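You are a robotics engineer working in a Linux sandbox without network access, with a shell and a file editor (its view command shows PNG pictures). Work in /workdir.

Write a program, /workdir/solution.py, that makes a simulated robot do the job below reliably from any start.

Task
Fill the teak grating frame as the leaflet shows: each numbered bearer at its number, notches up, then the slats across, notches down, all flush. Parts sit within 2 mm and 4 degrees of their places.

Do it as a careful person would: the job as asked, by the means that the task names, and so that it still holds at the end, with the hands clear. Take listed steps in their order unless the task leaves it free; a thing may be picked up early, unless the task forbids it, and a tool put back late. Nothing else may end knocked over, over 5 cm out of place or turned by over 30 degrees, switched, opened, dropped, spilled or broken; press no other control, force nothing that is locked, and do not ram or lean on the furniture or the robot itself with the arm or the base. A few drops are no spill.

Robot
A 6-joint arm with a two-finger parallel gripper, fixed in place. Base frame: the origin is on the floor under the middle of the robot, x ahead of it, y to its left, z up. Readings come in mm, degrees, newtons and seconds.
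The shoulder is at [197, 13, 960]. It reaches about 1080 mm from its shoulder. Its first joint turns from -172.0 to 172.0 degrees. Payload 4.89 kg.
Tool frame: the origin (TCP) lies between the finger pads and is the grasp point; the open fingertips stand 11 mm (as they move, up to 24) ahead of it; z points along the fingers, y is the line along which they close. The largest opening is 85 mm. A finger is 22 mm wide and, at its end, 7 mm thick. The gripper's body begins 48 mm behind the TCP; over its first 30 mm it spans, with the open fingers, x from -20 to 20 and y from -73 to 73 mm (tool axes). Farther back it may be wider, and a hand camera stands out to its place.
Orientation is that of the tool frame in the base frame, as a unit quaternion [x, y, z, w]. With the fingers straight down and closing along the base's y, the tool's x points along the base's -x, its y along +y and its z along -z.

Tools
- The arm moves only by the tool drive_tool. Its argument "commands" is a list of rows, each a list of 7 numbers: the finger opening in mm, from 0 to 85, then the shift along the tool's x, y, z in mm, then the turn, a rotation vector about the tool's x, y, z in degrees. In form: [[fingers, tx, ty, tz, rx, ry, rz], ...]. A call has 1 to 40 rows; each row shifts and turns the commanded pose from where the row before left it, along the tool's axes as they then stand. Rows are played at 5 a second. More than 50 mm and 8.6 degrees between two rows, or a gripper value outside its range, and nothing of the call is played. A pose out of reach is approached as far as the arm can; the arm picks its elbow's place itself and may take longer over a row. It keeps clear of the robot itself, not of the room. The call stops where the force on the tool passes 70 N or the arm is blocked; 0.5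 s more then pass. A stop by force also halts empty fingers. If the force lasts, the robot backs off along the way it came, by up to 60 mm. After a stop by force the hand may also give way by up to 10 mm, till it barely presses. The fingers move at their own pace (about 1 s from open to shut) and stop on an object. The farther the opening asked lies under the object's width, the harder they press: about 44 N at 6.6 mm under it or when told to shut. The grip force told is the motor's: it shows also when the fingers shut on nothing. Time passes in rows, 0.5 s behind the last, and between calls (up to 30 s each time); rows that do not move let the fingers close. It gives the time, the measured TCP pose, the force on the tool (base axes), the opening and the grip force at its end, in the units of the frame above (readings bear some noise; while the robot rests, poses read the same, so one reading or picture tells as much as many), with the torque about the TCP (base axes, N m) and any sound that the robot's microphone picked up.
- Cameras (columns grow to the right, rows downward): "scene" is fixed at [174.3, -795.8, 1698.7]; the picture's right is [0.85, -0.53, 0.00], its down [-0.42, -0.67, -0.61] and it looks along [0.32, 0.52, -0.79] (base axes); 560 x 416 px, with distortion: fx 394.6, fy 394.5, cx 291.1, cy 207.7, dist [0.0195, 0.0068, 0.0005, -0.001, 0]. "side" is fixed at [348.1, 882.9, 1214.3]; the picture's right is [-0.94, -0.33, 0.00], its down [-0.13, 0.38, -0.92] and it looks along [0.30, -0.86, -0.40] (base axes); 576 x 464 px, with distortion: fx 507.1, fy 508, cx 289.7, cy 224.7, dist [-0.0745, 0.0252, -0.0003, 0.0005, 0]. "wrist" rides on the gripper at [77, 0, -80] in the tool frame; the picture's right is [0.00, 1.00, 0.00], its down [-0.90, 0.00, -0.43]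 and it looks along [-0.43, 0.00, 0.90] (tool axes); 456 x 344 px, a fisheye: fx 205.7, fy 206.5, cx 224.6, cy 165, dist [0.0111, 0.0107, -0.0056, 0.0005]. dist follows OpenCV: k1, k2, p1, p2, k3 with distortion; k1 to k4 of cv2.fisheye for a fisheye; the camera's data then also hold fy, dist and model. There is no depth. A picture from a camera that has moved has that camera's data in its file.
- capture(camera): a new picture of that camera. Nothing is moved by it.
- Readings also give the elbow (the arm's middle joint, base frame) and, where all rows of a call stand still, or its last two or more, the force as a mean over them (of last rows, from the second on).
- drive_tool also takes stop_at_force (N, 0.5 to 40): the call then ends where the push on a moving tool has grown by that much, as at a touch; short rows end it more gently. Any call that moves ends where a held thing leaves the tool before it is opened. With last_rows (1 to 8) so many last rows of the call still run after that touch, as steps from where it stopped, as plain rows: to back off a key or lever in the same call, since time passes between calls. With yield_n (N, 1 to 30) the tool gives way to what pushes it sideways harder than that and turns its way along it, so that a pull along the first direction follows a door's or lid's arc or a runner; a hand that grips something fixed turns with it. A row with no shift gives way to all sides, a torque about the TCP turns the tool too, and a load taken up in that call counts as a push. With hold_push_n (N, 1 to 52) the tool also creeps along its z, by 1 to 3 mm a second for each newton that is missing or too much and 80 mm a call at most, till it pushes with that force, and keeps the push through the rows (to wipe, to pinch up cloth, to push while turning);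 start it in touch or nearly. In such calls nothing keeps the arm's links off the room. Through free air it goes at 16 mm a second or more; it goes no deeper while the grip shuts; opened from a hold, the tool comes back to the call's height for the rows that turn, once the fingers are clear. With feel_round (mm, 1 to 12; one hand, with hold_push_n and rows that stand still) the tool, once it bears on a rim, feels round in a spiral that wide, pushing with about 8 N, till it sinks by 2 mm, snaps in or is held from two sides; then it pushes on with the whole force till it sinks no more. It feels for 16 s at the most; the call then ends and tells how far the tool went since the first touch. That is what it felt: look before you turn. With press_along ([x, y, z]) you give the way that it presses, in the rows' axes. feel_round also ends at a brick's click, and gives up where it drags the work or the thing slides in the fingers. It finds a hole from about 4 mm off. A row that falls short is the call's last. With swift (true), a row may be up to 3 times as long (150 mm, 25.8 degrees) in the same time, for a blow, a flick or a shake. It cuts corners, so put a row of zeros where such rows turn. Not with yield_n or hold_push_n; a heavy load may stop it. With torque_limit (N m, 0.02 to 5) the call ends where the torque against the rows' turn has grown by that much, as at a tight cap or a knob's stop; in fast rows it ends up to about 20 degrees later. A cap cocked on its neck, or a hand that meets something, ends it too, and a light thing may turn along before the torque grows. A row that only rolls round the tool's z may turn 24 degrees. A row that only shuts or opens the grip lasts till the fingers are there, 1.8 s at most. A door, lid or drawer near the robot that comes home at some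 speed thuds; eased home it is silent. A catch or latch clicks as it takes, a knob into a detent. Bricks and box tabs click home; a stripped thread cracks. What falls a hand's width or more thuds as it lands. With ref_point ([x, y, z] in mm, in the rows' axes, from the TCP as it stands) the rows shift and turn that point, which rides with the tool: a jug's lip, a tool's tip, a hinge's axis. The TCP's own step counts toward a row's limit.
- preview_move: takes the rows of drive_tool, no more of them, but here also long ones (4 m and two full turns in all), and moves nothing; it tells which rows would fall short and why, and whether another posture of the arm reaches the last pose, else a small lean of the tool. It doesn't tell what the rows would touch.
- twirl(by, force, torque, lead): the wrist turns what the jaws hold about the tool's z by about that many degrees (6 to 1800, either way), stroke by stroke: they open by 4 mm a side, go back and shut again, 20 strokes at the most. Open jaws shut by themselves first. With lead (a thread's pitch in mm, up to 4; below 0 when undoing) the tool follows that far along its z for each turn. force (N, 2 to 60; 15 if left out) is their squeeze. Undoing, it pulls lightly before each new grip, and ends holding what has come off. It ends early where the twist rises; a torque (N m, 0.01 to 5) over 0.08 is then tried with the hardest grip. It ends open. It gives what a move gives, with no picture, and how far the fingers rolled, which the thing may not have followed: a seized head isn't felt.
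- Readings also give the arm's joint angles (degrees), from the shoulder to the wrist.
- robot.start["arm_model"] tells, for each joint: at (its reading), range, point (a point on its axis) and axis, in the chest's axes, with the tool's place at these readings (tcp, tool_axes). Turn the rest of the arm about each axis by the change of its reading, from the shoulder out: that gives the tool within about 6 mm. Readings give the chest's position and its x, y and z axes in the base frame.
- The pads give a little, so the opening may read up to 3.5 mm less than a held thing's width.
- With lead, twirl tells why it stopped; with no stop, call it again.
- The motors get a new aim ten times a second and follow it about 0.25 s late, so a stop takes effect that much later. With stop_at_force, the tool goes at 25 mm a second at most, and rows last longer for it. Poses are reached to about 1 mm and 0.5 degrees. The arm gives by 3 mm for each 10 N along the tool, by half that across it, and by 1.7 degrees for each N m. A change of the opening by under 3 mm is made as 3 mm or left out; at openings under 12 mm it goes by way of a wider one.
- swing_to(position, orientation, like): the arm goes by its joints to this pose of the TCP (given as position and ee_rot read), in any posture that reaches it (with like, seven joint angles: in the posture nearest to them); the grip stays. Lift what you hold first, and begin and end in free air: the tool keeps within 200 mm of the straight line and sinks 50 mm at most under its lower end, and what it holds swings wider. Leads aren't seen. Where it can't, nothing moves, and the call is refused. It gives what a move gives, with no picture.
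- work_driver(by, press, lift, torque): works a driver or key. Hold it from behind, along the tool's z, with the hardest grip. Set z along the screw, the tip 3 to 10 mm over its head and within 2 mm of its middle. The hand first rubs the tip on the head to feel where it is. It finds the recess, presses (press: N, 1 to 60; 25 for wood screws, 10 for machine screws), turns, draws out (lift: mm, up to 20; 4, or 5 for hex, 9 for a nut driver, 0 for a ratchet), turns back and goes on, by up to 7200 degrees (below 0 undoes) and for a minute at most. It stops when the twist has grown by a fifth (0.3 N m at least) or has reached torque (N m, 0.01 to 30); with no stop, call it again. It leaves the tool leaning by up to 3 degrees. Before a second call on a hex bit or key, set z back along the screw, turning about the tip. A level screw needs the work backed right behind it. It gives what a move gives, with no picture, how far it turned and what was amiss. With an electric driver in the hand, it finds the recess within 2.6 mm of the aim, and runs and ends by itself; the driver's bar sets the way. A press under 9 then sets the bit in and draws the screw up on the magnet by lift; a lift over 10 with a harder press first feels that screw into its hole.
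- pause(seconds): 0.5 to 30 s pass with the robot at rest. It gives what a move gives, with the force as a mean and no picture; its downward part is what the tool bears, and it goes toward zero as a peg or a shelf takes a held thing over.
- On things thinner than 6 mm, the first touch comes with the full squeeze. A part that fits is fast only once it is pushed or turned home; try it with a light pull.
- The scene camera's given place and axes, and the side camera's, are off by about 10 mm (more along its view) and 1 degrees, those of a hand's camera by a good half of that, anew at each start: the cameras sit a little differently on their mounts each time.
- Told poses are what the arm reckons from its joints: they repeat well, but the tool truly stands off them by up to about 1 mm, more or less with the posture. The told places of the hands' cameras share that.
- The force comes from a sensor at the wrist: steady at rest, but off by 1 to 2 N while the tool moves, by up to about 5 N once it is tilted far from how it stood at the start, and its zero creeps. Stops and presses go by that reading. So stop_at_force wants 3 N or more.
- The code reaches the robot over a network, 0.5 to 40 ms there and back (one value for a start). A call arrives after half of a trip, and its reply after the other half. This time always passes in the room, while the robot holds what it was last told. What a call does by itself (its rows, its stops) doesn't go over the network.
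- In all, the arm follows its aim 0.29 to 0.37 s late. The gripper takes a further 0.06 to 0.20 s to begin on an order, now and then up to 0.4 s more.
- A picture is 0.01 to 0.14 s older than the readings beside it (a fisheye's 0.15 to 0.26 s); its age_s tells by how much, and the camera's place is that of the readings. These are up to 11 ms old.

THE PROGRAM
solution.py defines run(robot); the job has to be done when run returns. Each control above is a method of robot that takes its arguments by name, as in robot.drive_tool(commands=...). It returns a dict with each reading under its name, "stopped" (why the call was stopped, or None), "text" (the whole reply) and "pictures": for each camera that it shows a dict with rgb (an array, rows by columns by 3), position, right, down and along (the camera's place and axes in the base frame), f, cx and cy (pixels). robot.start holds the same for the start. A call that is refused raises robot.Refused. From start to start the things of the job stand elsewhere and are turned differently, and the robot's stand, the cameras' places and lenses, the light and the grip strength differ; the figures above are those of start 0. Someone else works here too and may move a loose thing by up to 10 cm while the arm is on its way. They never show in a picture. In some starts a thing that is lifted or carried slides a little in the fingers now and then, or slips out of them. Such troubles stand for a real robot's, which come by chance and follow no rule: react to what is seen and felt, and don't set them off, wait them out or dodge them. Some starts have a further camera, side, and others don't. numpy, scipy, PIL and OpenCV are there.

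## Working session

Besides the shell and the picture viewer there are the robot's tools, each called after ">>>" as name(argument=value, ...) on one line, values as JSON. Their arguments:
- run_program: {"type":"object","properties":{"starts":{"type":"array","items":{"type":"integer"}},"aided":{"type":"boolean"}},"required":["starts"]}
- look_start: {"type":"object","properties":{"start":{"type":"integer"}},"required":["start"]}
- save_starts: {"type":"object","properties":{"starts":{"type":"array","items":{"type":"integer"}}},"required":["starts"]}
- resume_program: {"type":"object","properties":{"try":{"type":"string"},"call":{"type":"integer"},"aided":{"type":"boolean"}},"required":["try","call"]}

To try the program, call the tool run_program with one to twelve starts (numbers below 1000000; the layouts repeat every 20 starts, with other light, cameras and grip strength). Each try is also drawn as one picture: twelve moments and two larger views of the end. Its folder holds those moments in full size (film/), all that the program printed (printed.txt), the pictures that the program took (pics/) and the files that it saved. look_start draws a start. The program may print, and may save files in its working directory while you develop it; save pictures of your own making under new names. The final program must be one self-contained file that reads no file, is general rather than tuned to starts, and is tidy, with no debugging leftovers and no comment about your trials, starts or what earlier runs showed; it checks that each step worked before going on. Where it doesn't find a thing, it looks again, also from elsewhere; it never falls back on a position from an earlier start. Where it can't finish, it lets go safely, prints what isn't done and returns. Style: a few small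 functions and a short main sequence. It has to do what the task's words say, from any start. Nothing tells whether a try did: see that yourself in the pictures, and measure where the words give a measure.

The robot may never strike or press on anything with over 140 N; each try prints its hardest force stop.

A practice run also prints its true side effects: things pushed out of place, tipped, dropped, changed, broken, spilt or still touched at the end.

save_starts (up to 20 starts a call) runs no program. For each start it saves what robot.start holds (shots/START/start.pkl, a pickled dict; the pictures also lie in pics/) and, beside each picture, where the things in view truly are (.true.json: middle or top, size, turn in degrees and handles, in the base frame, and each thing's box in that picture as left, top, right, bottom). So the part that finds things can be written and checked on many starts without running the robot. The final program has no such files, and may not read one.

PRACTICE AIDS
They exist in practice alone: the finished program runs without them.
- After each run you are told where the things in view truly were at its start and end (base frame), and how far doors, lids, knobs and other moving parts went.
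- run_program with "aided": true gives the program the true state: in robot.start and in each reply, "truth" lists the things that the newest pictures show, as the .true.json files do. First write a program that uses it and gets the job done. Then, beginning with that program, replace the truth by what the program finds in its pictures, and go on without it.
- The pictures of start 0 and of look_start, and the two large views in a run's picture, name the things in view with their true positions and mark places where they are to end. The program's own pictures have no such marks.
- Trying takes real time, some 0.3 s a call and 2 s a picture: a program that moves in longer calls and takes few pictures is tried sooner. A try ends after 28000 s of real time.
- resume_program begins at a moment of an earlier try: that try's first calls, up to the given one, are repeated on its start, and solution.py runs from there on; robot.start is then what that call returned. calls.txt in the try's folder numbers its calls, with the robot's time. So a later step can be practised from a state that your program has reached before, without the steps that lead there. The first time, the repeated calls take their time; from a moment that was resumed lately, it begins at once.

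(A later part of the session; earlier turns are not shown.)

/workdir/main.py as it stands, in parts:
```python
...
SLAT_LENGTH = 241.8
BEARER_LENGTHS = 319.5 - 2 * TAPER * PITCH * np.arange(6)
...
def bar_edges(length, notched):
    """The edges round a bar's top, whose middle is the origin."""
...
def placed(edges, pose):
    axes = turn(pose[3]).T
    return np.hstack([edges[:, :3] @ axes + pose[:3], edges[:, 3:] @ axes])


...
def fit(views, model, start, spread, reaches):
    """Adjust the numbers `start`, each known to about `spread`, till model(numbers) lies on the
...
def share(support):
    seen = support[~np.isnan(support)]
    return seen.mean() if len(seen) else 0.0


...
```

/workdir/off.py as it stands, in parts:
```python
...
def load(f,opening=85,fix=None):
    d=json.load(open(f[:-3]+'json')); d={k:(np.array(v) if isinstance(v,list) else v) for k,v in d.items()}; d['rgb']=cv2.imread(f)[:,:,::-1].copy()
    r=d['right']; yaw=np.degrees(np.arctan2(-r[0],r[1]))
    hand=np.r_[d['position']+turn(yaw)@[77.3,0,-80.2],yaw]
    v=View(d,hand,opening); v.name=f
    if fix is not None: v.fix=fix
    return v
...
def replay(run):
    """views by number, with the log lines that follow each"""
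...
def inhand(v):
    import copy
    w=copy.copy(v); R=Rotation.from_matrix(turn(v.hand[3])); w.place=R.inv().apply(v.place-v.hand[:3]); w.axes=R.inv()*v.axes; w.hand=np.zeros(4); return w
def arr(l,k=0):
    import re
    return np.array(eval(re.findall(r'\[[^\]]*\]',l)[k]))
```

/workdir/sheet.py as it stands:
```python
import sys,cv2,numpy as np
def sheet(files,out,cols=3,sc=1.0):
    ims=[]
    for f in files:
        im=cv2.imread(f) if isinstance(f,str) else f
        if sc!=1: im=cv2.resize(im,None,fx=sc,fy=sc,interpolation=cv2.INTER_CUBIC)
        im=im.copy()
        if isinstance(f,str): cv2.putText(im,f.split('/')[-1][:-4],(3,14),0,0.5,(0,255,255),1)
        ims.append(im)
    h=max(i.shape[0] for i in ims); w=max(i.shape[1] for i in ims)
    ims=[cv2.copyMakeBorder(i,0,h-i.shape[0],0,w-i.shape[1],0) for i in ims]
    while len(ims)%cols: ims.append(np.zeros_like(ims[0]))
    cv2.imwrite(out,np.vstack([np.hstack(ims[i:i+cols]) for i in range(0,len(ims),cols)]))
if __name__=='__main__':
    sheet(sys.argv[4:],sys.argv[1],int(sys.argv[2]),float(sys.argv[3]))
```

```bash
cd /workdir; sed -n 420,900p main.py; cat st.py; cat off.py
```

```text
                log("frame", self.frame, share(support))
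                if share(support) > 0.85:
                    return view
                arm.rise(high)
        raise Trouble("the frame was not found")

    def calibrate(self, first_view):
        """Feel the frame's height, then measure its pose and the camera's mounting together."""
        arm, views, edges = self.arm, [first_view], frame_edges()
        arm.opening = 0.0
        arm.move(self.over_frame(-INNER_X - RAIL / 2 - 4, 0, TIP + 40))
        top = arm.touch(self.frame[2] - 25)
        if top is None:
            raise Trouble("the frame's top was not felt")
        log("top", top)
        self.fix[3:] = first_view.axes.inv().apply([0, 0, top - self.frame[2]])
        self.frame[2] = top
        arm.rise(top + 100)
        arm.opening = 85.0

        def model(numbers):
            self.fix[:] = numbers[4:]
            return placed(edges, numbers[:4])

        for spot in ((-30, 70, 80, 0), (-30, -70, 80, 0), (0, 0, 130, -30), (0, 0, 130, 45),
                     (60, 20, 80, 90), (-60, -20, 80, 90), (0, 0, 50, 90), (-29, 0, 55, 0)):
            arm.move(self.over_frame(*spot))
            views.append(self.look())
            numbers, support = fit(views, model, np.r_[self.frame, self.fix], [5, 5, 1e-3, 1, .5, .5, .5, 5, 5, 5], (7, 4, 2, 1.5))
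            self.frame = numbers[:4]
            log("calib", numbers, np.array([share(s) for s in support]))
        if min(map(share, support)) < 0.6:
            raise Trouble("the frame could not be measured")

    def survey(self, ahead=0):
        """Find the loose bars on the bench."""
        arm, views = self.arm, []
        arm.opening = 85.0
        arm.rise(self.frame[2] + 290)
        for y in 560, 410, 260, -260, -410, -560:
            arm.move(self.over_frame(ahead, y, 290))
            views.append(self.look())
        self.loose = self.find_bars(views, self.frame, 480, 800)
        for b in self.loose: log("loose", b.pose, b.length)

    def find_bars(self, views, around, half_x, half_y):
        cell, top = 1.5, self.frame[2] - FRAME_HEIGHT + HEIGHT
        points = grid(np.r_[around[:2], top - HEIGHT / 2], half_x, half_y, cell)
        maps = np.array([view.teak(points) for view in views])
        slant = np.array([np.linalg.norm(points - view.centre(), axis=-1) for view in views])
        teak = np.take_along_axis(maps, np.where(np.isnan(maps), np.inf, slant).argmin(0)[None], 0)[0]
        teak = np.nan_to_num(teak).astype(np.float32)
        teak = teak > np.maximum(0.2, cv2.dilate(teak, np.ones((7, 7))) / 2)
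        teak &= ~frame_zone((points - self.frame[:3]) @ turn(self.frame[3]), RAIL + 8)
        count, labels = cv2.connectedComponents(teak.astype(np.uint8))
        bars = []
        for label in np.flatnonzero(np.bincount(labels.ravel()) > 500)[1:]:
            for middle, yaw, length in strips(points[labels == label][:, :2], cell):
                nearest = min(views, key=lambda view: abs(view.centre()[1] - middle[1]))
                # The strip lies at half height, but it is the top that shows at its ends.
                eye, along = nearest.centre(), turn(yaw)[:2, 0]
                shrink = HEIGHT / 2 / (eye[2] - points[0, 0, 2])
                middle = middle + shrink * ((eye[:2] - middle) @ along) * along
                bar = Bar(np.r_[middle, top, yaw], length * (1 - shrink))
                if 120 < length < BEARER_LENGTHS[0] + 15 and self.measure(bar, nearest, 10):
                    bars.append(bar)
        return bars

    def measure(self, bar, view, length_spread):
        """Fit a lying bar to the view; False where it is not there."""
        shape = bar_edges(bar.length, bar.notched)
        ends = abs(shape[:, 0]) > bar.length / 2 - 0.01

        def model(numbers):
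            edges = shape.copy()
            edges[ends, 0] *= numbers[4] / bar.length
            return placed(edges, numbers[:4])

        spread = np.array([10, 10, 0.01, 5, length_spread])
        numbers, support = fit([view], model, np.r_[bar.pose, bar.length], spread, (5, 3, 2))
        if length_spread < 1: log("   measure", numbers, share(support), share(support[:, ends]))
        if share(support) < 0.6:
            return False
        bar.pose, bar.length = numbers[:4], numbers[4]
        return True

    def inspect(self, guess):
        """Look from above at a place where a bar was seen; the bar that lies there now, or None."""
        arm = self.arm
        arm.opening = 85.0
        above = compose(guess.pose, np.array([-10, 0, 170, 0]))
        arm.move(np.r_[arm.pose[:2], max(above[2], arm.pose[2]), arm.pose[3]], above)
        view = self.look()
        kept = [bar for bar in self.loose if bar is not guess and bar.shows_in(view)]
        seen = [bar for bar in self.find_bars([view], guess.pose, 270, 270)
                if all(old.distance(bar.pose[:3]) > 0 for old in kept)]
        log("   inspect", guess.pose, guess.length, len(self.loose) - len(kept), *[np.r_[b.pose, b.length] for b in seen])
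        self.loose = kept + seen
        return next((bar for bar in seen if np.linalg.norm((bar.pose - guess.pose)[:2]) < 15), None)

    def locate(self, length):
        """The loose bar of this length, as just seen from above, or None."""
        def misfit(bar):
            return abs(bar.length - length) // (4.5 if length > SLAT_LENGTH else 7), abs(bar.pose[1] - self.frame[1])

        for ahead in None, 0, 60, -60:
            if ahead is not None:
                self.survey(ahead)
            tried = []
            for _ in range(4):
                guess = min((bar for bar in self.loose if bar not in tried), key=misfit, default=None)
                if guess is None or ahead is None and misfit(guess)[0] > 0:
                    break
                bar = self.inspect(guess)
                if bar and misfit(bar)[0] == 0:
                    bar.length = length
                    return bar
                tried.append(bar)
        return None

    def room(self, points, bar, over_board):
        """The least distance from the points to the other bars and to the frame or its board."""
        half = (INNER_X + RAIL + 25, INNER_Y + RAIL + 22) if over_board else (BOARD_X, BOARD_Y)
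        gaps = [other.distance(points) for other in self.loose if other is not bar]
        return np.min(gaps + [box_distance(points, self.frame, *half)])

    def plan_grip(self, bar):
        """Where the bar is to sit in the hand: as near its middle as room and reach allow."""
        places = [*PITCH * np.arange(-3.5, 4)] if bar.notched else [*np.arange(-109, 110, 17.0)]
        places += [bar.length / 2 - 12, 12 - bar.length / 2]
        for x in sorted(places, key=lambda x: abs(x - (10 if bar.notched else 29)) + 100 * (not handy(bar, x))):
            for depth in (15, 8) if bar.notched else (5.5,):
                for y in 0, 2, -2:
                    grip = np.array([x, y, depth - TIP, 0])
                    hand = compose(bar.pose, inverse(grip))
                    fingers = grid(np.zeros(3), 12, 12, 4) * [1, (NARROW / 2 + 7 + depth / 5) / 12, 1]
                    room = self.room(fingers @ turn(hand[3]).T + hand[:3], bar, depth < 9)
                    if room > 1.5 and self.arm.reaches(hand + [0, 0, 25, 0]):
                        log("   plan", grip, room)
                        return grip
        return None

    def take(self, bar, grip):
        """Pick the bar up; its pose in the hand, or None."""
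        arm = self.arm
        arm.opening = NARROW
        arm.move(compose(bar.pose, inverse(grip)) + [0, 0, 25, 0])
        view = self.look()
        if not (self.measure(bar, view, 0.01) and bar.shows_in(view)):
            return None
        target = compose(bar.pose, inverse(grip))
        arm.settle(target + [0, 0, grip[2] + TIP + 3, 0], 0.6)
        arm.lower(target[2], force=6, step=3)
        if arm.pose[2] > target[2] + 2:
            log("   BLOCKED", arm.pose - target)
            return None
        arm.fingers(0.0)
        held = compose(inverse(arm.pose), bar.pose) * [1, 0, 1, 0]
        log("   grip", arm.reading["width"], held)
        self.loose.remove(bar)
        arm.rise(self.frame[2] + 20 + HEIGHT - grip[2])
        return self.check_hand(bar, held)

    def set_down(self, bar, held):
        """Lay the held bar where there is room on the bench."""
        arm = self.arm
        outline = grid(np.zeros(3), 160, 8, 8) * [bar.length / 320, 1, 1]
        side = np.sign(bar.pose[1] - self.frame[1])
        spots = [self.over_frame(x, side * y, HEIGHT - FRAME_HEIGHT) for y in range(230, 480, 4) for x in (0, 40)]
        spots = [spot for spot in spots if arm.reaches(compose(spot, inverse(held)) + [0, 0, 55, 0])]
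        spot = max(spots, key=lambda spot: min(25, self.room(outline @ turn(spot[3]).T + spot[:3], bar, False)))
        target = compose(spot, inverse(held))
        log("   set down", spot)
        arm.move(np.r_[target[:2], arm.pose[2], target[3]])
        arm.lower(target[2] - 1, step=3)
        arm.fingers(NARROW)
        self.loose.append(Bar(spot, bar.length))

    def check_hand(self, bar, held):
        view = self.look_at_hand()
        if not 10 < self.arm.reading["width"] < 17:
            log("   LOST", self.arm.reading["width"], self.arm.pose)
            self.robot.capture(camera="scene")
            return None
        shape = bar_edges(bar.length, bar.notched)
        ends = abs(shape[:, 3]) > 0.5
        numbers, support = fit([view], lambda pose: placed(shape, pose), held, np.array([10, 3, 0.01, 3]), (5, 3, 2))
        log("   hand", numbers, numbers - held, share(support), share(support[:, ends]), self.arm.reading["width"])
        Bar(numbers, bar.length).shows_in(view)
        return numbers

    def insert(self, bar, held, seat):
        arm = self.arm
        target, z = compose(seat, inverse(held)), arm.pose[2]
        arm.move(np.r_[self.frame[0], arm.pose[1], z, arm.pose[3]], np.r_[target[:2], z, target[3]])
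        for _ in range(3):
            held = self.check_hand(bar, held)
            if held is None:
                return False
            target = compose(seat, inverse(held))
            arm.settle(target + [0, 0, HEIGHT + 3, 0])
            goal = (target[2] if bar.notched else self.frame[2] + TIP) + 0.7
            arm.lower(goal, step=1.5)
            for size in 0, 1.2, 1.6, 2.0, 2.5:
                if size:
                    arm.wiggle(size)
                log("   insert", size, arm.pose - target, arm.pose[2] - goal, arm.reading["force"], arm.reading["moment"])
                if arm.pose[2] < goal + 1.0:
                    arm.fingers(NARROW)
                    arm.rise(self.frame[2] + TIP + 20)
                    return True
            arm.rise(z)
        self.set_down(bar, held)
        return False

    def press(self, seat):
        arm = self.arm
        arm.opening = 0.0
        arm.move(seat + [0, 0, TIP + 15, 0])
        top = arm.touch(self.frame[2] - 4)
        log("   press", top and top - self.frame[2], arm.reading["force"])
        arm.rise(self.frame[2] + TIP + 40)
        return top is not None and top < self.frame[2] + 1.2

    def fit_part(self, length, seat):
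        for attempt in range(5):
            if attempt: log("RETRY")
            bar = self.locate(length)
            grip = bar and self.plan_grip(bar)
            if grip is None:
                return False
            held = self.take(bar, grip)
            if held is None:
                continue
            if not handy(bar, held[0]):
                self.set_down(bar, held)
            elif self.insert(bar, held, seat):
                return self.press(seat)
        return False


def handy(bar, x):
    """Whether a bar whose middle lies so far ahead of the TCP can be seen and seated well."""
    return abs(x) < 60 if bar.notched else 5 < x < 70


def run(robot):
    job = Job(robot)
    try:
        job.calibrate(job.find_frame())
        job.survey()
        parts = [(f"bearer {i + 1}", BEARER_LENGTHS[i], [PITCH * (i - 2.5), 0, 0, 90]) for i in range(6)]
        parts += [(f"slat {i + 1}", SLAT_LENGTH, [0, PITCH * (3 - i), 0, 0]) for i in range(7)]
        for name, length, seat in parts:
            log(name, job.arm.reading["time_s"])
            if not job.fit_part(length, job.over_frame(*seat)):
                raise Trouble(name + " is not in")
    except Trouble as trouble:
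        print("Not done:", trouble)
    job.arm.rise(job.arm.pose[2] + 120)
    job.look()
import sys,glob,re,numpy as np
for f in sorted(sum([glob.glob(f'runs/{a}*/log.txt') for a in sys.argv[1:]],[])):
    out=[];cur=None;hands=[]
    for l in open(f):
        if l.startswith(('bearer','slat')): out.append(' '+l[0]+l.split()[1]+':')
        elif 'insert' in l:
            m=re.search(r'\] (-?[\d.]+) \[',l); z=float(m.group(1)); out.append('ok' if z<1.0 else f'{z:.0f},')
        elif l.startswith('RETRY'): out.append('R')
        elif 'BLOCKED' in l: out.append('BLK')
        elif 'set down' in l: out.append('DOWN')
        elif 'LOST' in l: out.append('LOST')
        elif 'STOP' in l: out.append('STOP')
        elif l.startswith('   hand'):
            hands.append(eval(l[8:l.index(']')+1]))
        elif l.startswith('calib'): cal=l[6:l.index(']')+1]
    h=np.array(hands) if hands else np.zeros((1,4))
    print(f.split('/')[1],cal,'\n   ',''.join(out),'\n    hand y %.2f±%.2f yaw %.2f±%.2f'%(h[:,1].mean(),h[:,1].std(),h[:,3].mean(),h[:,3].std()))
import glob,json,importlib,sys
import numpy as np, cv2
from main import *
from sheet import sheet
np.set_printoptions(suppress=True,precision=2,linewidth=200)
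def load(f,opening=85,fix=None):
    d=json.load(open(f[:-3]+'json')); d={k:(np.array(v) if isinstance(v,list) else v) for k,v in d.items()}; d['rgb']=cv2.imread(f)[:,:,::-1].copy()
    r=d['right']; yaw=np.degrees(np.arctan2(-r[0],r[1]))
    hand=np.r_[d['position']+turn(yaw)@[77.3,0,-80.2],yaw]
    v=View(d,hand,opening); v.name=f
    if fix is not None: v.fix=fix
    return v
def pics(run): return sorted(glob.glob(f'runs/{run}*/pics/*wrist.png'))
def draw(v,edges,sup=None,sc=2):
    im=cv2.resize(v.lens['rgb'][:,:,::-1],None,fx=sc,fy=sc,interpolation=cv2.INTER_CUBIC)
    for i,q in enumerate(v.project(edges[:,:3])):
        c=(255,255,0) if sup is None else (255,0,0) if np.isnan(sup[i]) else (0,255,0) if sup[i] else (0,0,255)
        if abs(q).max()<2000: cv2.circle(im,tuple(np.round(((q+.5)*sc-.5)*16).astype(int)),20,c,-1,cv2.LINE_AA,4)
    return im
def replay(run):
    """views by number, with the log lines that follow each"""
    P=sorted(glob.glob(f'runs/{run}/pics/*wrist.png'),key=lambda p:int(p.split('/')[-1].split('_')[0]))
    L=open(f'runs/{run}/log.txt').read().split('\n')
    c=[l for l in L if l.startswith('calib')][-1]; n=np.array(eval(c[6:c.index(']')+1]))
    V={};part=None;v=None
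    for l in L:
        if l.startswith(('bearer','slat')): part=l
        if l.startswith('view'):
            k=int(l.split()[1]); v=load(P[k],float(l.split()[-1]),n[4:]); v.hand=np.array(eval(l[l.index('['):l.index(']')+1])); v.lines=[]; v.part=part; V[k]=v
        elif v is not None: v.lines.append(l)
    return n,V
def inhand(v):
    import copy
    w=copy.copy(v); R=Rotation.from_matrix(turn(v.hand[3])); w.place=R.inv().apply(v.place-v.hand[:3]); w.axes=R.inv()*v.axes; w.hand=np.zeros(4); return w
def arr(l,k=0):
    import re
    return np.array(eval(re.findall(r'\[[^\]]*\]',l)[k]))
```

View /workdir/start0/pics/000_scene.png

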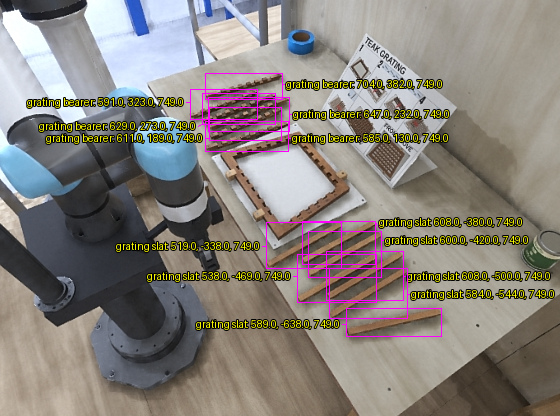

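```bash
cd /workdir; ls runs; python3 st.py 015 016; tail -60 runs/015_start12/log.txt; tail -30 runs/015_start12/calls.txt
```

```text
002_start7
003_start0
004_start0
005_start0
006_start0
007_start0
008_start0
008_start11
008_start14
008_start4
008_start6
008_start7
009_start7
010_start7
011_start1
011_start2
011_start3
011_start5
011_start8
011_start9
012_start8
013_start9
014_start1
014_start14
014_start3
014_start5
014_start8
014_start9
015_start10
015_start12
015_start13
015_start14
015_start15
015_start16
015_start17
015_start18
015_start10 [652.3, 0.3, 767.0, -0.09, -0.45, 0.38, -0.03, -0.84, 2.12, -1.21] 
     b1:8,ok b2:R8,1,ok b3:9,4,2,ok b4:10,6,6,3,2,10,6,6,3,1,10,5,2,ok b5:5,ok b6:ok s1:ok s2:ok s3:ok s4:10,ok s5:ok s6:ok s7:2,ok 
    hand y 0.56±0.06 yaw -0.13±0.10
015_start12 [603.37, -49.82, 767.4, 0.01, 0.25, 0.59, 0.47, 4.99, 2.34, 4.37] 
     b1:7,ok b2:1,ok b3:3,ok b4:ok b5:8,ok b6:8,ok s1:2,ok s2:ok s3:STOPLOSTRok s4:RRRR 
    hand y 0.36±0.11 yaw -0.05±0.08
015_start13 [652.15, -49.85, 767.0, -0.05, 0.53, 0.32, -0.31, 2.03, -1.37, 4.6] 
     b1:3,ok b2:ok b3:ok b4:7,ok b5:ok b6:ok s1:3,ok s2:ok s3:ok s4:ok s5:ok s6:ok s7:ok 
    hand y 0.07±0.04 yaw -0.06±0.05
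015_start14 [751.7, 99.91, 766.8, -0.07, -0.31, -0.16, -0.12, -1.97, 2.38, -1.11] 
     b1:3,2,ok b2:ok b3:ok b4:2,ok b5:ok b6:8,ok s1:1,ok s2:ok s3:ok s4:ok s5:ok s6:DOWNRok s7:ok 
    hand y -0.25±0.08 yaw -0.03±0.09
015_start15 [601.32, 0.23, 767.0, 0.01, -0.04, 0.28, -0.51, -3.57, -4.01, 12.75] 
     b1:3,2,ok b2:3,2,ok b3:DOWNR3,ok b4:8,ok b5:3,1,ok b6:3,3,1,ok s1:4,ok s2:1,ok s3:ok s4:ok s5:ok s6:ok s7:2,ok 
    hand y 0.54±0.06 yaw -0.03±0.09
015_start16 [701.88, 99.39, 767.2, -0.07, 0.49, -0.48, -0.14, -2.68, -4.04, -1.91] 
     b1:1,ok b2:ok b3:Rok b4:9,4,ok b5:4,1,ok b6:7,ok s1:3,ok s2:ok s3:2,ok s4:ok s5:STOPLOSTR2,ok s6:ok s7:ok 
    hand y -0.32±0.10 yaw -0.02±0.11
015_start17 [651.62, -49.64, 766.9, -0.04, 0.45, 0.52, -0.38, 2.08, 2.73, 5.24] 
     b1:5,3,ok b2:3,2,ok b3:3,ok b4:6,2,2,2,2,10,6,6,6,6,5,4,2,1,1,DOWNR7,ok b5:ok b6:3,ok s1:2,ok s2:ok s3:ok s4:2,ok s5:ok s6:ok s7:ok 
    hand y 0.46±0.08 yaw -0.06±0.08
015_start18 [702.46, 49.75, 766.9, -0.09, -0.26, 0.06, -0.07, -1.22, -0.58, 7.0] 
     b1:ok b2:7,ok b3:ok b4:7,ok b5:ok b6:6,ok s1:2,ok s2:ok s3:ok s4:2,ok s5:ok s6:1,ok s7:ok 
    hand y 0.19±0.05 yaw -0.07±0.07
view 54 [581.8, -408.0, 802.5, -1.15] 23.2
   measure [608.42, -408.22, 758.4, -0.91, 241.8] 0.99 1.0
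   shows 0
   settle 1 [0.38, -0.01, -0.4, 0.11]
   grip 14.8 [26.42, 0.0, -18.9, -0.0]
view 55 [582.0, -408.2, 823.5, -0.8] 14.8
   hand [26.73, 0.38, -18.9, -0.11] [0.31, 0.38, 0.0, -0.11] 0.95 0.75 14.8
   shows 0
view 56 [577.2, -16.2, 824.1, 0.11] 14.8
   hand [26.81, 0.19, -18.9, -0.1] [0.08, -0.19, 0.0, 0.02] 0.91 0.83 14.8
   shows 0
   settle 0 [0.05, 0.06, 0.5, -0.11]
   insert 0 [0.35, 0.06, 5.9, -0.11] 0.1 [0.6, -0.5, -0.8] [0.0, 0.08, 0.01]
   press -0.1 [-1.4, -0.4, 5.1]
slat 4 426.9
view 57 [617.3, -354.0, 928.6, -1.83] 85.2
   shows 0
   shows 0
   shows 0
   inspect [627.74, -353.13, 758.4, -1.64] 237.05 1 [628.85, -352.5, 758.4, -2.0, 238.38]
   plan [27.0, 0.0, -18.5, 0.0] 71.82
view 58 [602.3, -351.6, 801.5, -1.83] 23.5
   measure [629.87, -352.14, 758.4, -1.8, 241.8] 0.54 0.33
RETRY
view 59 [619.0, -351.6, 928.3, -1.83] 85.2
   shows 0
   shows 0
   shows 0
   inspect [628.85, -352.5, 758.4, -2.0] 241.8 1 [628.81, -352.7, 758.4, -2.06, 238.56]
   plan [27.0, 0.0, -18.5, 0.0] 71.63
view 60 [600.8, -351.6, 801.8, -2.18] 23.2
   measure [629.67, -352.37, 758.4, -1.75, 241.8] 0.57 0.25
RETRY
view 61 [619.0, -352.4, 928.6, -2.18] 85.2
   shows 0
   shows 0
   shows 0
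   inspect [628.81, -352.7, 758.4, -2.06] 241.8 1 [627.47, -352.88, 758.4, -2.34, 238.02]
   plan [27.0, 0.0, -18.5, 0.0] 71.54
view 62 [601.2, -351.5, 801.4, -2.06] 22.8
   measure [627.11, -352.1, 758.4, -1.79, 241.8] 0.56 0.5
RETRY
view 63 [617.9, -352.2, 928.2, -2.75] 85.2
   shows 0
   shows 0
   shows 0
   inspect [627.47, -352.88, 758.4, -2.34] 241.8 1 [628.62, -352.88, 758.4, -1.98, 239.04]
   plan [27.0, 0.0, -18.5, 0.0] 71.44
view 64 [602.0, -352.0, 801.7, -1.6] 22.8
   measure [629.91, -352.22, 758.4, -1.73, 241.8] 0.52 0.25
RETRY
view 65 [618.1, -352.5, 929.0, -2.06] 85.2
   shows 0
   shows 0
   shows 0
   inspect [628.62, -352.88, 758.4, -1.98] 241.8 1 [628.75, -353.11, 758.4, -2.11, 239.04]
   plan [27.0, 0.0, -18.5, 0.0] 71.25
view 66 [601.6, -352.2, 801.7, -2.06] 23.5
   measure [629.95, -352.3, 758.4, -1.9, 241.8] 0.55 0.33
view 67 [601.8, -351.7, 920.8, -2.06] 23.5
303 433.0 s drive_tool
304 434.0 s drive_tool
305 434.0 s capture
306 435.9 s drive_tool
307 436.9 s drive_tool
308 436.9 s capture
309 438.6 s drive_tool
310 439.7 s drive_tool
311 439.7 s capture
312 441.5 s drive_tool
313 442.6 s drive_tool
314 442.6 s capture
315 444.3 s drive_tool
316 445.3 s drive_tool
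317 445.3 s capture
318 447.2 s drive_tool
319 448.2 s drive_tool
320 448.2 s capture
321 449.9 s drive_tool
322 450.9 s drive_tool
323 451.0 s capture
324 452.8 s drive_tool
325 453.8 s drive_tool
326 453.9 s capture
327 455.6 s drive_tool
328 456.6 s drive_tool
329 456.6 s capture
330 458.8 s drive_tool
331 459.9 s drive_tool
332 459.9 s capture
```

```bash
cd /workdir; cat > t.py <<'E'
from off import *
n,V=replay('015_start12')
ims=[]
for k in (51,52,53,57,58,54):
    v=V[k]; print(k,v.hand,v.part,v.lines)
    ims.append(cv2.resize(v.lens['rgb'][:,:,::-1],None,fx=1.4,fy=1.4,interpolation=cv2.INTER_CUBIC))
cv2.imwrite('v/a.png',np.vstack([np.hstack(ims[:2]),np.hstack(ims[2:4]),np.hstack(ims[4:])]))
E
python3 t.py; grep -n -B12 -A12 LOST runs/015_start12/log.txt
```

```text
51 [ 572.7  -372.5   824.2    -1.49] slat 3 379.9 ['   hand [27.3, 0.43, -18.2, 0.03] [0.38, 0.43, 0.0, 0.03] 0.97 0.83 15.2', '   shows 0', '   STOP stopped in row 4: the held thing left the tool; the commanded pose is now the measured one [595.6, -278.6, 824.1, -1.15]']
52 [ 595.6  -278.3   824.1    -1.15] slat 3 379.9 ['   LOST 0.0 [595.6, -278.3, 824.1, -1.15]', 'RETRY']
53 [ 599.   -408.8   928.4    -1.03] slat 3 379.9 ['   shows 0', '   shows 0', '   shows 0', '   inspect [608.85, -408.94, 758.4, -0.9] 240.35 1 [608.61, -408.76, 758.4, -1.09, 241.71] [627.74, -353.13, 758.4, -1.64, 237.05]', '   plan [27.0, 0.0, -18.5, 0.0] 15.32']
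57 [ 617.3  -354.    928.6    -1.83] slat 4 426.9 ['   shows 0', '   shows 0', '   shows 0', '   inspect [627.74, -353.13, 758.4, -1.64] 237.05 1 [628.85, -352.5, 758.4, -2.0, 238.38]', '   plan [27.0, 0.0, -18.5, 0.0] 71.82']
58 [ 602.3  -351.6   801.5    -1.83] slat 4 426.9 ['   measure [629.87, -352.14, 758.4, -1.8, 241.8] 0.54 0.33', 'RETRY']
54 [ 581.8  -408.    802.5    -1.15] slat 3 379.9 ['   measure [608.42, -408.22, 758.4, -0.91, 241.8] 0.99 1.0', '   shows 0', '   settle 1 [0.38, -0.01, -0.4, 0.11]', '   grip 14.8 [26.42, 0.0, -18.9, -0.0]']
275-   inspect [599.51, -373.99, 758.4, -1.48] 242.26 1 [599.67, -373.32, 758.4, -1.43, 242.0]
276-   plan [27.0, 0.0, -18.5, 0.0] 8.51
277-view 50 [573.1, -372.0, 802.4, -1.38] 23.5
278-   measure [599.52, -373.13, 758.4, -1.31, 241.8] 1.0 1.0
279-   shows 0
280-   settle 0 [0.17, -0.09, -0.5, -0.18]
281-   grip 15.2 [26.92, 0.0, -18.2, 0.0]
282-view 51 [572.7, -372.5, 824.2, -1.49] 15.2
283-   hand [27.3, 0.43, -18.2, 0.03] [0.38, 0.43, 0.0, 0.03] 0.97 0.83 15.2
284-   shows 0
285-   STOP stopped in row 4: the held thing left the tool; the commanded pose is now the measured one [595.6, -278.6, 824.1, -1.15]
286-view 52 [595.6, -278.3, 824.1, -1.15] 0.0
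287:   LOST 0.0 [595.6, -278.3, 824.1, -1.15]
288-RETRY
289-view 53 [599.0, -408.8, 928.4, -1.03] 84.8
290-   shows 0
291-   shows 0
292-   shows 0
293-   inspect [608.85, -408.94, 758.4, -0.9] 240.35 1 [608.61, -408.76, 758.4, -1.09, 241.71] [627.74, -353.13, 758.4, -1.64, 237.05]
294-   plan [27.0, 0.0, -18.5, 0.0] 15.32
295-view 54 [581.8, -408.0, 802.5, -1.15] 23.2
296-   measure [608.42, -408.22, 758.4, -0.91, 241.8] 0.99 1.0
297-   shows 0
298-   settle 1 [0.38, -0.01, -0.4, 0.11]
299-   grip 14.8 [26.42, 0.0, -18.9, -0.0]
```

View /workdir/v/a.png

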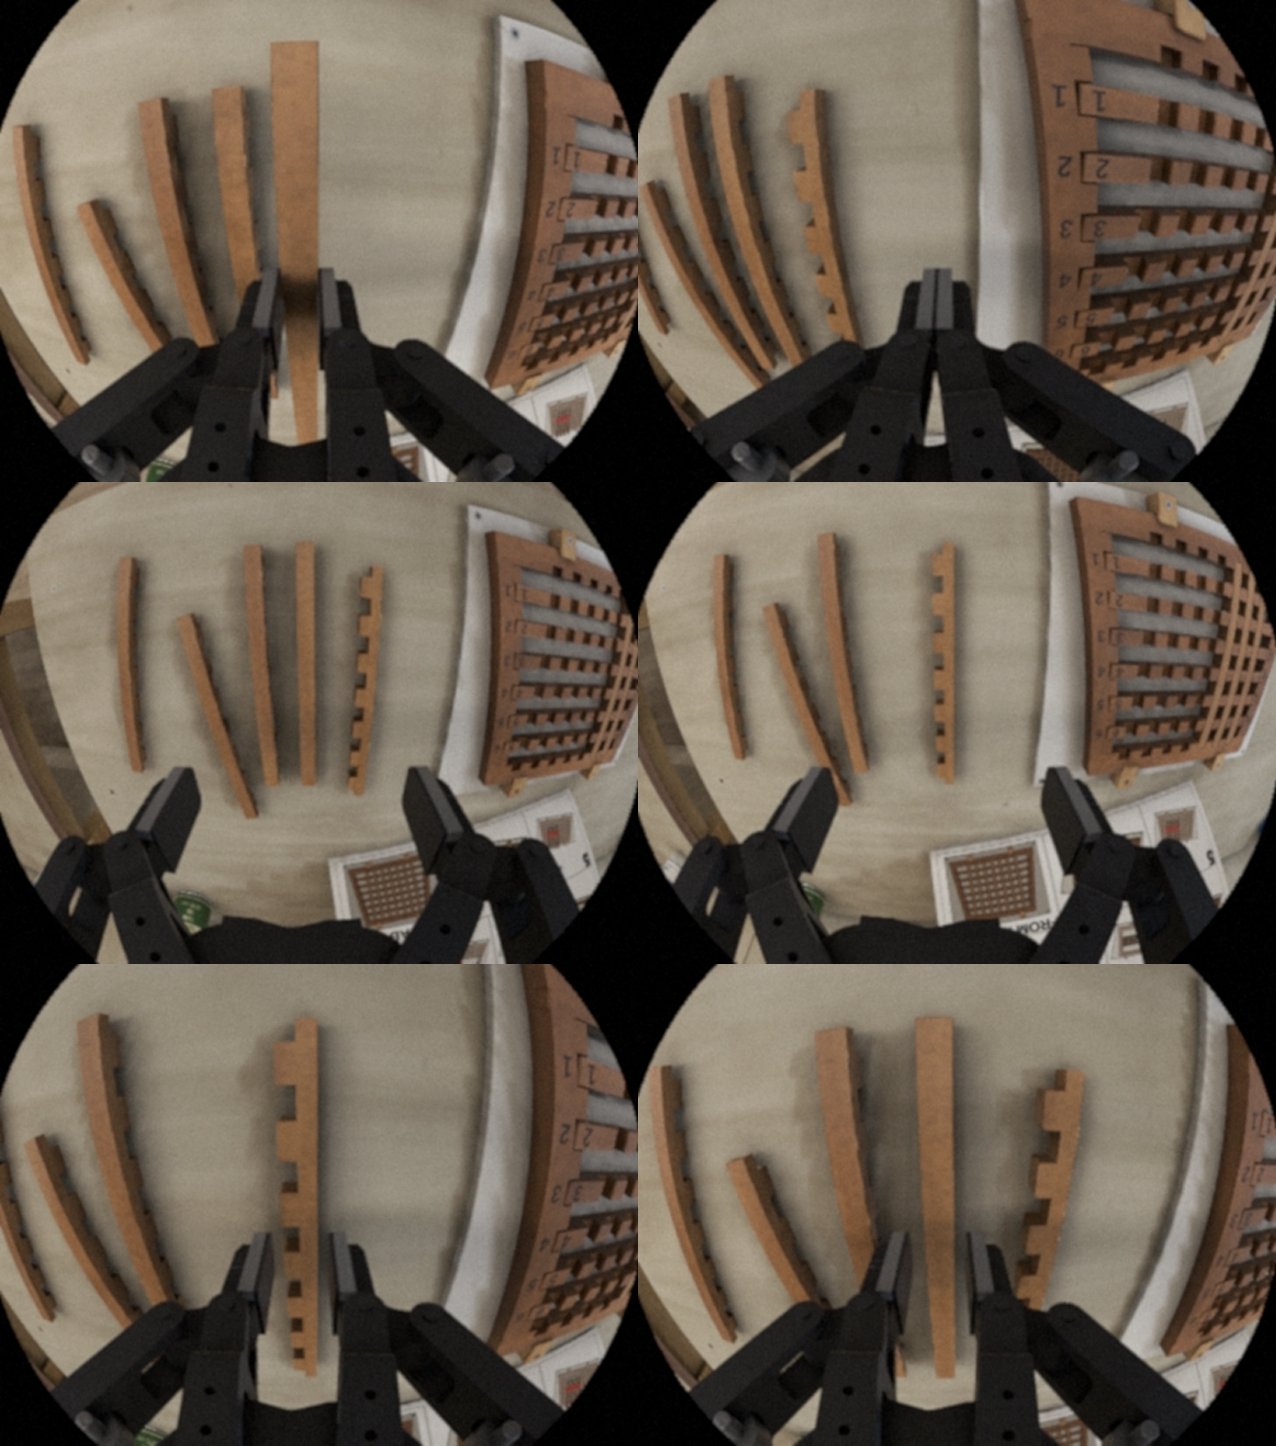

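```bash
cd /workdir; cat > t.py <<'E'
from off import *
import os
rows=[]
for run in sorted(os.listdir('runs')):
    if not run.startswith('015'): continue
    n,V=replay(run)
    held=None
    for k,v in V.items():
        for l in v.lines:
            if l.startswith('   hand') and v.part.startswith('bearer'):
                ins=[x for x in v.lines if 'insert' in x]
                h=arr(l)
                print(run[4:],v.part[:8],k,'x-held %.2f'%(h[0]-held[0]),l.split(']')[-1], [ (arr(x)[:2].round(1).tolist(), float(x.split(']')[1].split()[0])) for x in ins][-1:] , len(ins))
            if l.startswith('   grip'): held=arr(l)
E
python3 t.py | awk 'NR<=110'
```

```text
start10 bearer 1 19 x-held -0.26  0.77 0.68 14.8 [] 0
start10 bearer 1 20 x-held -0.11  0.75 0.75 14.8 [([-0.1, -0.2], -0.2)] 2
start10 bearer 2 32 x-held 0.58  0.75 0.64 14.8 [] 0
start10 bearer 2 33 x-held 0.31  0.76 0.71 14.8 [([-0.5, 0.2], -0.8)] 3
start10 bearer 3 36 x-held 0.41  0.75 0.64 14.8 [] 0
start10 bearer 3 37 x-held -0.98  0.64 0.37 14.8 [([-0.4, -0.3], 0.5)] 4
start10 bearer 4 40 x-held 0.49  0.72 0.61 14.8 [] 0
start10 bearer 4 41 x-held -0.91  0.49 0.21 14.8 [([-0.2, -0.1], 1.6)] 5
start10 bearer 4 42 x-held -1.97  0.67 0.63 14.8 [([-0.3, -0.8], 1.2)] 5
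start10 bearer 4 43 x-held -1.88  0.68 0.59 14.8 [([-0.3, -0.5], 0.8)] 4
start10 bearer 5 46 x-held 0.19  0.77 0.71 14.8 [] 0
start10 bearer 5 47 x-held -0.01  0.75 0.63 14.8 [([-0.3, -0.1], 0.5)] 2
start10 bearer 6 50 x-held 0.14  0.74 0.61 15.1 [] 0
start10 bearer 6 51 x-held 0.07  0.81 0.82 14.8 [([-0.4, 0.1], -0.1)] 1
start12 bearer 1 19 x-held 0.94  0.83 0.74 14.8 [] 0
start12 bearer 1 20 x-held 0.13  0.71 0.67 14.8 [([-0.3, 0.1], -0.6)] 2
start12 bearer 2 23 x-held -0.66  0.79 0.67 15.2 [] 0
start12 bearer 2 24 x-held -0.51  0.66 0.48 14.8 [([-0.2, 0.1], -1.1)] 2
start12 bearer 3 27 x-held 0.03  0.82 0.7 14.8 [] 0
start12 bearer 3 28 x-held 0.30  0.78 0.74 14.8 [([-0.5, 0.2], -0.7)] 2
start12 bearer 4 31 x-held -0.08  0.73 0.48 14.8 [] 0
start12 bearer 4 32 x-held -0.30  0.77 0.63 14.8 [([-0.4, -0.3], -0.4)] 1
start12 bearer 5 35 x-held 0.44  0.74 0.56 14.8 [] 0
start12 bearer 5 36 x-held -0.29  0.82 0.74 14.8 [([-0.3, 0.0], -0.6)] 2
start12 bearer 6 39 x-held -0.01  0.73 0.52 14.8 [] 0
start12 bearer 6 40 x-held 0.23  0.77 0.64 14.8 [([-0.2, 0.2], -0.5)] 2
start13 bearer 1 19 x-held -0.18  0.79 0.68 14.7 [] 0
start13 bearer 1 20 x-held -0.10  0.78 0.57 14.7 [([0.2, -0.0], -0.5)] 2
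start13 bearer 2 23 x-held 0.40  0.78 0.68 14.7 [] 0
start13 bearer 2 24 x-held -0.08  0.78 0.64 14.7 [([0.2, -0.0], 0.7)] 1
start13 bearer 3 27 x-held 0.86  0.85 0.82 14.7 [] 0
start13 bearer 3 28 x-held -0.10  0.86 0.79 14.7 [([-0.3, -0.8], -0.6)] 1
start13 bearer 4 31 x-held -0.24  0.86 0.86 14.7 [] 0
start13 bearer 4 32 x-held 0.11  0.84 0.64 14.7 [([0.2, 0.4], -0.7)] 2
start13 bearer 5 35 x-held 0.04  0.84 0.68 14.7 [] 0
start13 bearer 5 36 x-held 0.18  0.8 0.68 14.7 [([0.1, 0.1], -0.3)] 1
start13 bearer 6 39 x-held -0.49  0.88 0.79 14.7 [] 0
start13 bearer 6 40 x-held -0.31  0.84 0.65 14.7 [([0.3, -0.6], 0.6)] 1
start14 bearer 1 26 x-held 1.23  0.8 0.71 14.8 [] 0
start14 bearer 1 27 x-held 0.30  0.8 0.79 14.8 [([0.9, -0.1], 0.2)] 3
start14 bearer 2 30 x-held 0.78  0.76 0.67 14.8 [] 0
start14 bearer 2 31 x-held 0.55  0.8 0.73 14.8 [([0.6, -0.1], 0.8)] 1
start14 bearer 3 34 x-held 0.88  0.86 0.82 14.8 [] 0
start14 bearer 3 35 x-held 0.07  0.71 0.64 14.8 [([0.2, -0.6], 0.6)] 1
start14 bearer 4 38 x-held -0.17  0.79 0.71 14.8 [] 0
start14 bearer 4 39 x-held -0.60  0.6 0.32 14.8 [([0.0, -0.4], 0.8)] 2
start14 bearer 5 42 x-held 0.40  0.75 0.64 14.8 [] 0
start14 bearer 5 43 x-held 0.42  0.71 0.57 14.8 [([0.5, 0.0], 0.8)] 1
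start14 bearer 6 73 x-held 1.42  0.83 0.79 14.8 [] 0
start14 bearer 6 74 x-held 0.50  0.8 0.71 14.8 [([0.3, 0.2], -0.8)] 2
start15 bearer 1 19 x-held 0.33  0.9 0.65 14.8 [] 0
start15 bearer 1 20 x-held -0.18  0.83 0.73 14.8 [([0.8, -0.6], -0.7)] 3
start15 bearer 2 23 x-held 0.07  0.95 0.85 14.8 [] 0
start15 bearer 2 24 x-held 0.00  0.84 0.89 14.8 [([0.2, -0.5], -0.0)] 3
start15 bearer 3 27 x-held 1.94  0.83 0.53 14.8 [] 0
start15 bearer 3 30 x-held -0.36  0.9 0.7 14.8 [] 0
start15 bearer 3 31 x-held -0.34  0.88 0.78 14.8 [([0.2, -0.6], 0.9)] 2
start15 bearer 4 34 x-held -0.06  0.89 0.65 14.8 [] 0
start15 bearer 4 35 x-held -0.17  0.93 0.85 14.8 [([-0.1, -0.6], -0.5)] 2
start15 bearer 5 38 x-held 0.44  0.97 0.92 14.8 [] 0
start15 bearer 5 39 x-held 0.46  0.97 0.92 14.8 [([0.2, -0.5], -0.8)] 3
start15 bearer 6 42 x-held 0.98  0.85 0.58 14.8 [] 0
start15 bearer 6 43 x-held 0.27  0.88 0.85 14.8 [([0.1, -0.4], -0.5)] 4
start16 bearer 1 19 x-held -0.26  0.78 0.83 14.8 [] 0
start16 bearer 1 20 x-held -0.41  0.78 0.92 14.8 [([0.7, 0.5], -0.7)] 2
start16 bearer 2 23 x-held 0.39  0.82 0.71 14.8 [] 0
start16 bearer 2 24 x-held -0.03  0.81 0.88 14.8 [([0.1, -0.5], -0.7)] 1
start16 bearer 3 30 x-held -0.42  0.79 0.83 14.8 [] 0
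start16 bearer 3 31 x-held -0.36  0.73 0.88 14.8 [([-0.1, 0.0], 0.7)] 1
start16 bearer 4 34 x-held 0.48  0.78 0.75 14.8 [] 0
start16 bearer 4 35 x-held -0.15  0.7 0.83 14.8 [([-0.0, 0.3], 0.9)] 3
start16 bearer 5 38 x-held 0.27  0.81 0.87 14.8 [] 0
start16 bearer 5 39 x-held 0.24  0.76 1.0 14.8 [([0.1, 0.9], -0.9)] 3
start16 bearer 6 42 x-held 0.50  0.74 0.59 14.8 [] 0
start16 bearer 6 43 x-held -0.06  0.79 0.77 14.8 [([-0.1, 0.4], -0.8)] 2
start17 bearer 1 19 x-held 0.76  0.68 0.54 14.8 [] 0
start17 bearer 1 20 x-held 0.10  0.63 0.43 14.8 [([-0.6, -0.1], 0.7)] 3
start17 bearer 2 23 x-held 0.71  0.74 0.71 14.8 [] 0
start17 bearer 2 24 x-held 0.56  0.78 1.0 14.8 [([0.2, 0.0], -0.7)] 3
start17 bearer 3 27 x-held 1.30  0.77 0.75 14.8 [] 0
start17 bearer 3 28 x-held 0.28  0.76 0.86 14.8 [([0.1, -0.4], 0.4)] 2
start17 bearer 4 31 x-held 0.08  0.72 0.57 14.8 [] 0
start17 bearer 4 32 x-held -0.01  0.6 0.32 14.8 [([-0.1, -0.0], 1.5)] 5
start17 bearer 4 33 x-held -2.06  0.57 0.43 14.8 [([0.2, 0.4], 5.7)] 5
start17 bearer 4 34 x-held -1.48  0.56 0.36 14.8 [([-0.1, -0.8], 1.1)] 5
start17 bearer 4 37 x-held 1.27  0.77 0.71 14.8 [] 0
start17 bearer 4 38 x-held 0.64  0.76 0.75 14.8 [([0.1, 0.1], -0.8)] 2
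start17 bearer 5 48 x-held 1.03  0.72 0.64 14.8 [] 0
start17 bearer 5 49 x-held 0.26  0.74 0.68 14.8 [([-0.0, -0.2], -0.4)] 1
start17 bearer 6 52 x-held 0.57  0.65 0.41 14.8 [] 0
start17 bearer 6 53 x-held 0.35  0.8 0.74 14.8 [([0.4, -0.3], 0.5)] 2
start18 bearer 1 19 x-held -0.05  0.8 0.82 14.7 [] 0
start18 bearer 1 20 x-held -0.10  0.87 0.93 14.7 [([-0.4, -0.2], 0.6)] 1
start18 bearer 2 23 x-held 0.11  0.83 0.75 14.7 [] 0
start18 bearer 2 24 x-held 0.14  0.85 0.93 14.7 [([-0.4, 0.2], -0.8)] 2
start18 bearer 3 27 x-held -0.31  0.88 0.75 14.7 [] 0
start18 bearer 3 28 x-held -0.54  0.87 0.79 14.7 [([-0.4, -0.3], 0.7)] 1
start18 bearer 4 31 x-held 0.15  0.85 0.71 14.7 [] 0
start18 bearer 4 32 x-held -0.07  0.94 0.86 14.7 [([-0.2, 0.4], -0.7)] 2
start18 bearer 5 35 x-held -0.23  0.94 0.86 14.7 [] 0
start18 bearer 5 36 x-held -0.18  0.9 0.82 14.7 [([-0.2, -0.1], -0.1)] 1
start18 bearer 6 39 x-held 0.09  0.89 0.76 14.7 [] 0
start18 bearer 6 40 x-held 0.07  0.89 0.79 14.7 [([-0.2, -0.2], -0.8)] 2
```

```bash
cd /workdir; cat > t.py <<'E'
from off import *
import os
def pitched(e,p):
    R=Rotation.from_euler('y',p,degrees=True).as_matrix()
    return np.hstack([e[:,:3]@R.T,e[:,3:]])
import pickle
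D=[]
for run in sorted(os.listdir('runs')):
    if not run.startswith('015'): continue
    n,V=replay(run)
    held=None
    for k,v in V.items():
        for l in v.lines:
            if l.startswith('   hand'):
                L=BEARER_LENGTHS[int(v.part.split()[1])-1] if v.part[0]=='b' else SLAT_LENGTH
                D.append((run[4:],v.part[:8],k,inhand(v),held,L,any('insert' in x for x in v.lines)))
            if l.startswith('   grip'): held=arr(l)
for run,part,k,w,held,L,second in D:
    if part[0]!='b': continue
    shape=bar_edges(L,True); ends=abs(shape[:,3])>.5
    num,sup=fit([w],lambda p:placed(pitched(shape,p[4]),p[:4]),np.r_[held,0],np.array([10,3,3,3,2]),(5,3,2,1.5))
    if run in('start10','start17','start14'): print(run,part,k,num-np.r_[held,0],round(share(sup),2),round(share(sup[:,ends]),2))
pickle.dump([(a,b,c,w.lens,w.place,w.axes,w.opening,w.fix,h,L,s) for a,b,c,w,h,L,s in D],open('hands.pkl','wb'))
E
python3 t.py
```

```text
start10 bearer 1 19 [-0.27  0.47  0.28 -0.11  0.5 ] 0.76 0.64
start10 bearer 1 20 [-0.33 -0.33  0.73 -0.1  -0.12] 0.82 0.75
start10 bearer 2 32 [ 0.69  0.68 -0.65 -0.11 -0.33] 0.72 0.5
start10 bearer 2 33 [ 0.27 -0.53  0.75 -0.15 -0.22] 0.8 0.82
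start10 bearer 3 36 [ 0.66  0.77 -0.63 -0.05  0.18] 0.8 0.75
start10 bearer 3 37 [-0.39  0.17 -0.86 -0.15  0.14] 0.84 0.89
start10 bearer 4 40 [-0.54  0.98  0.42 -0.11  0.03] 0.77 0.67
start10 bearer 4 41 [-0.16 -0.25 -2.3  -0.17  1.27] 0.77 0.82
start10 bearer 4 42 [-0.05  0.05 -1.85 -0.02 -1.02] 0.73 0.71
start10 bearer 4 43 [-1.43 -0.22 -0.76 -0.07 -0.55] 0.76 0.75
start10 bearer 5 46 [-0.06  0.76  0.41  0.02  0.11] 0.72 0.59
start10 bearer 5 47 [-0.24 -0.14  0.52  0.01 -0.12] 0.81 0.79
start10 bearer 6 50 [0.22 1.18 0.2  0.15 0.4 ] 0.79 0.67
start10 bearer 6 51 [-0.2  -0.37  0.27  0.07  0.01] 0.84 0.79
start14 bearer 1 26 [ 1.12 -0.12 -0.43  0.04  0.27] 0.8 0.71
start14 bearer 1 27 [ 0.45  0.28  0.48 -0.09 -0.11] 0.87 0.93
start14 bearer 2 30 [ 0.57 -0.57  0.68  0.05 -0.81] 0.8 0.7
start14 bearer 2 31 [ 0.4   0.18 -0.25 -0.05 -0.1 ] 0.87 0.83
start14 bearer 3 34 [ 0.91 -0.75 -0.31 -0.19 -0.26] 0.82 0.75
start14 bearer 3 35 [-0.11  0.19  0.51 -0.16  0.05] 0.73 0.75
start14 bearer 4 38 [-0.45 -0.56  0.26 -0.15 -0.13] 0.79 0.64
start14 bearer 4 39 [-0.08  0.44 -1.53 -0.15  0.63] 0.74 0.7
start14 bearer 5 42 [ 1.11 -0.55 -0.68 -0.04 -0.66] 0.83 0.79
start14 bearer 5 43 [-0.22  0.13  0.35  0.   -0.43] 0.79 0.71
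start14 bearer 6 73 [ 1.3  -0.43 -0.03 -0.08  0.02] 0.83 0.79
start14 bearer 6 74 [ 0.23  0.38  0.29 -0.12 -0.  ] 0.83 0.79
start17 bearer 1 19 [ 0.82  0.51 -0.65 -0.02 -0.18] 0.69 0.57
start17 bearer 1 20 [ 1.02  0.4  -1.25 -0.05  0.02] 0.81 0.89
start17 bearer 2 23 [ 1.08  0.52 -0.5  -0.15 -0.21] 0.71 0.57
start17 bearer 2 24 [ 1.42  0.95  0.54 -0.05 -0.43] 0.75 0.93
start17 bearer 3 27 [ 1.11  0.54 -0.4   0.13 -0.02] 0.77 0.75
start17 bearer 3 28 [ 0.53  0.59  0.46  0.08 -0.09] 0.73 0.82
start17 bearer 4 31 [ 0.07  0.64 -0.49 -0.05  1.04] 0.82 0.82
start17 bearer 4 32 [ 0.63  0.01 -1.78 -0.15  0.89] 0.79 0.68
start17 bearer 4 33 [ 0.15  0.3  -2.16 -0.08 -0.36] 0.82 0.96
start17 bearer 4 34 [-0.71  0.6  -1.07 -0.04 -2.36] 0.81 0.86
start17 bearer 4 37 [ 1.11  0.68 -0.79 -0.04  0.06] 0.78 0.75
start17 bearer 4 38 [ 0.75  0.42  0.57  0.02 -0.28] 0.8 0.82
start17 bearer 5 48 [ 1.12  0.57 -0.06 -0.04 -0.39] 0.72 0.64
start17 bearer 5 49 [ 0.85  0.96  0.46  0.   -0.43] 0.79 0.89
start17 bearer 6 52 [ 1.21  0.67 -0.19 -0.09  0.1 ] 0.69 0.5
start17 bearer 6 53 [ 0.78  0.8   0.05 -0.1   0.13] 0.79 0.74
```

```bash
cd /workdir; cat > t.py <<'E'
import json,glob,numpy as np
for s in range(20):
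    seen={}
    for f in glob.glob(f'shots/{s}/pics/*.true.json'):
        d=json.load(open(f)); d=d if isinstance(d,list) else d.get('things',d)
        for t in d:
            p=t.get('middle',t.get('top')); seen[(t['name'],tuple(p))]=t
    if s==0:
        for k,t in seen.items():
            if 'grating b' not in k[0] and 'slat' not in k[0]: print(t)
    print(s,sorted({k[0] for k in seen}))
    if s>2: break
E
python3 t.py; ls shots/0/pics; python3 sheet.py v/a.png 4 0.75 shots/{0,1,2,3,4,5,6,7,8,9,10,11}/pics/*scene.png
```

```text
000_scene.json
000_scene.png
000_scene.true.json
000_side.json
000_side.png
000_side.true.json
000_wrist.json
000_wrist.png
000_wrist.true.jsonTraceback (most recent call last):
  File "/workdir/t.py", line 7, in <module>
    p=t.get('middle',t.get('top')); seen[(t['name'],tuple(p))]=t
                                                    ~~~~~^^^
TypeError: 'NoneType' object is not iterable
```

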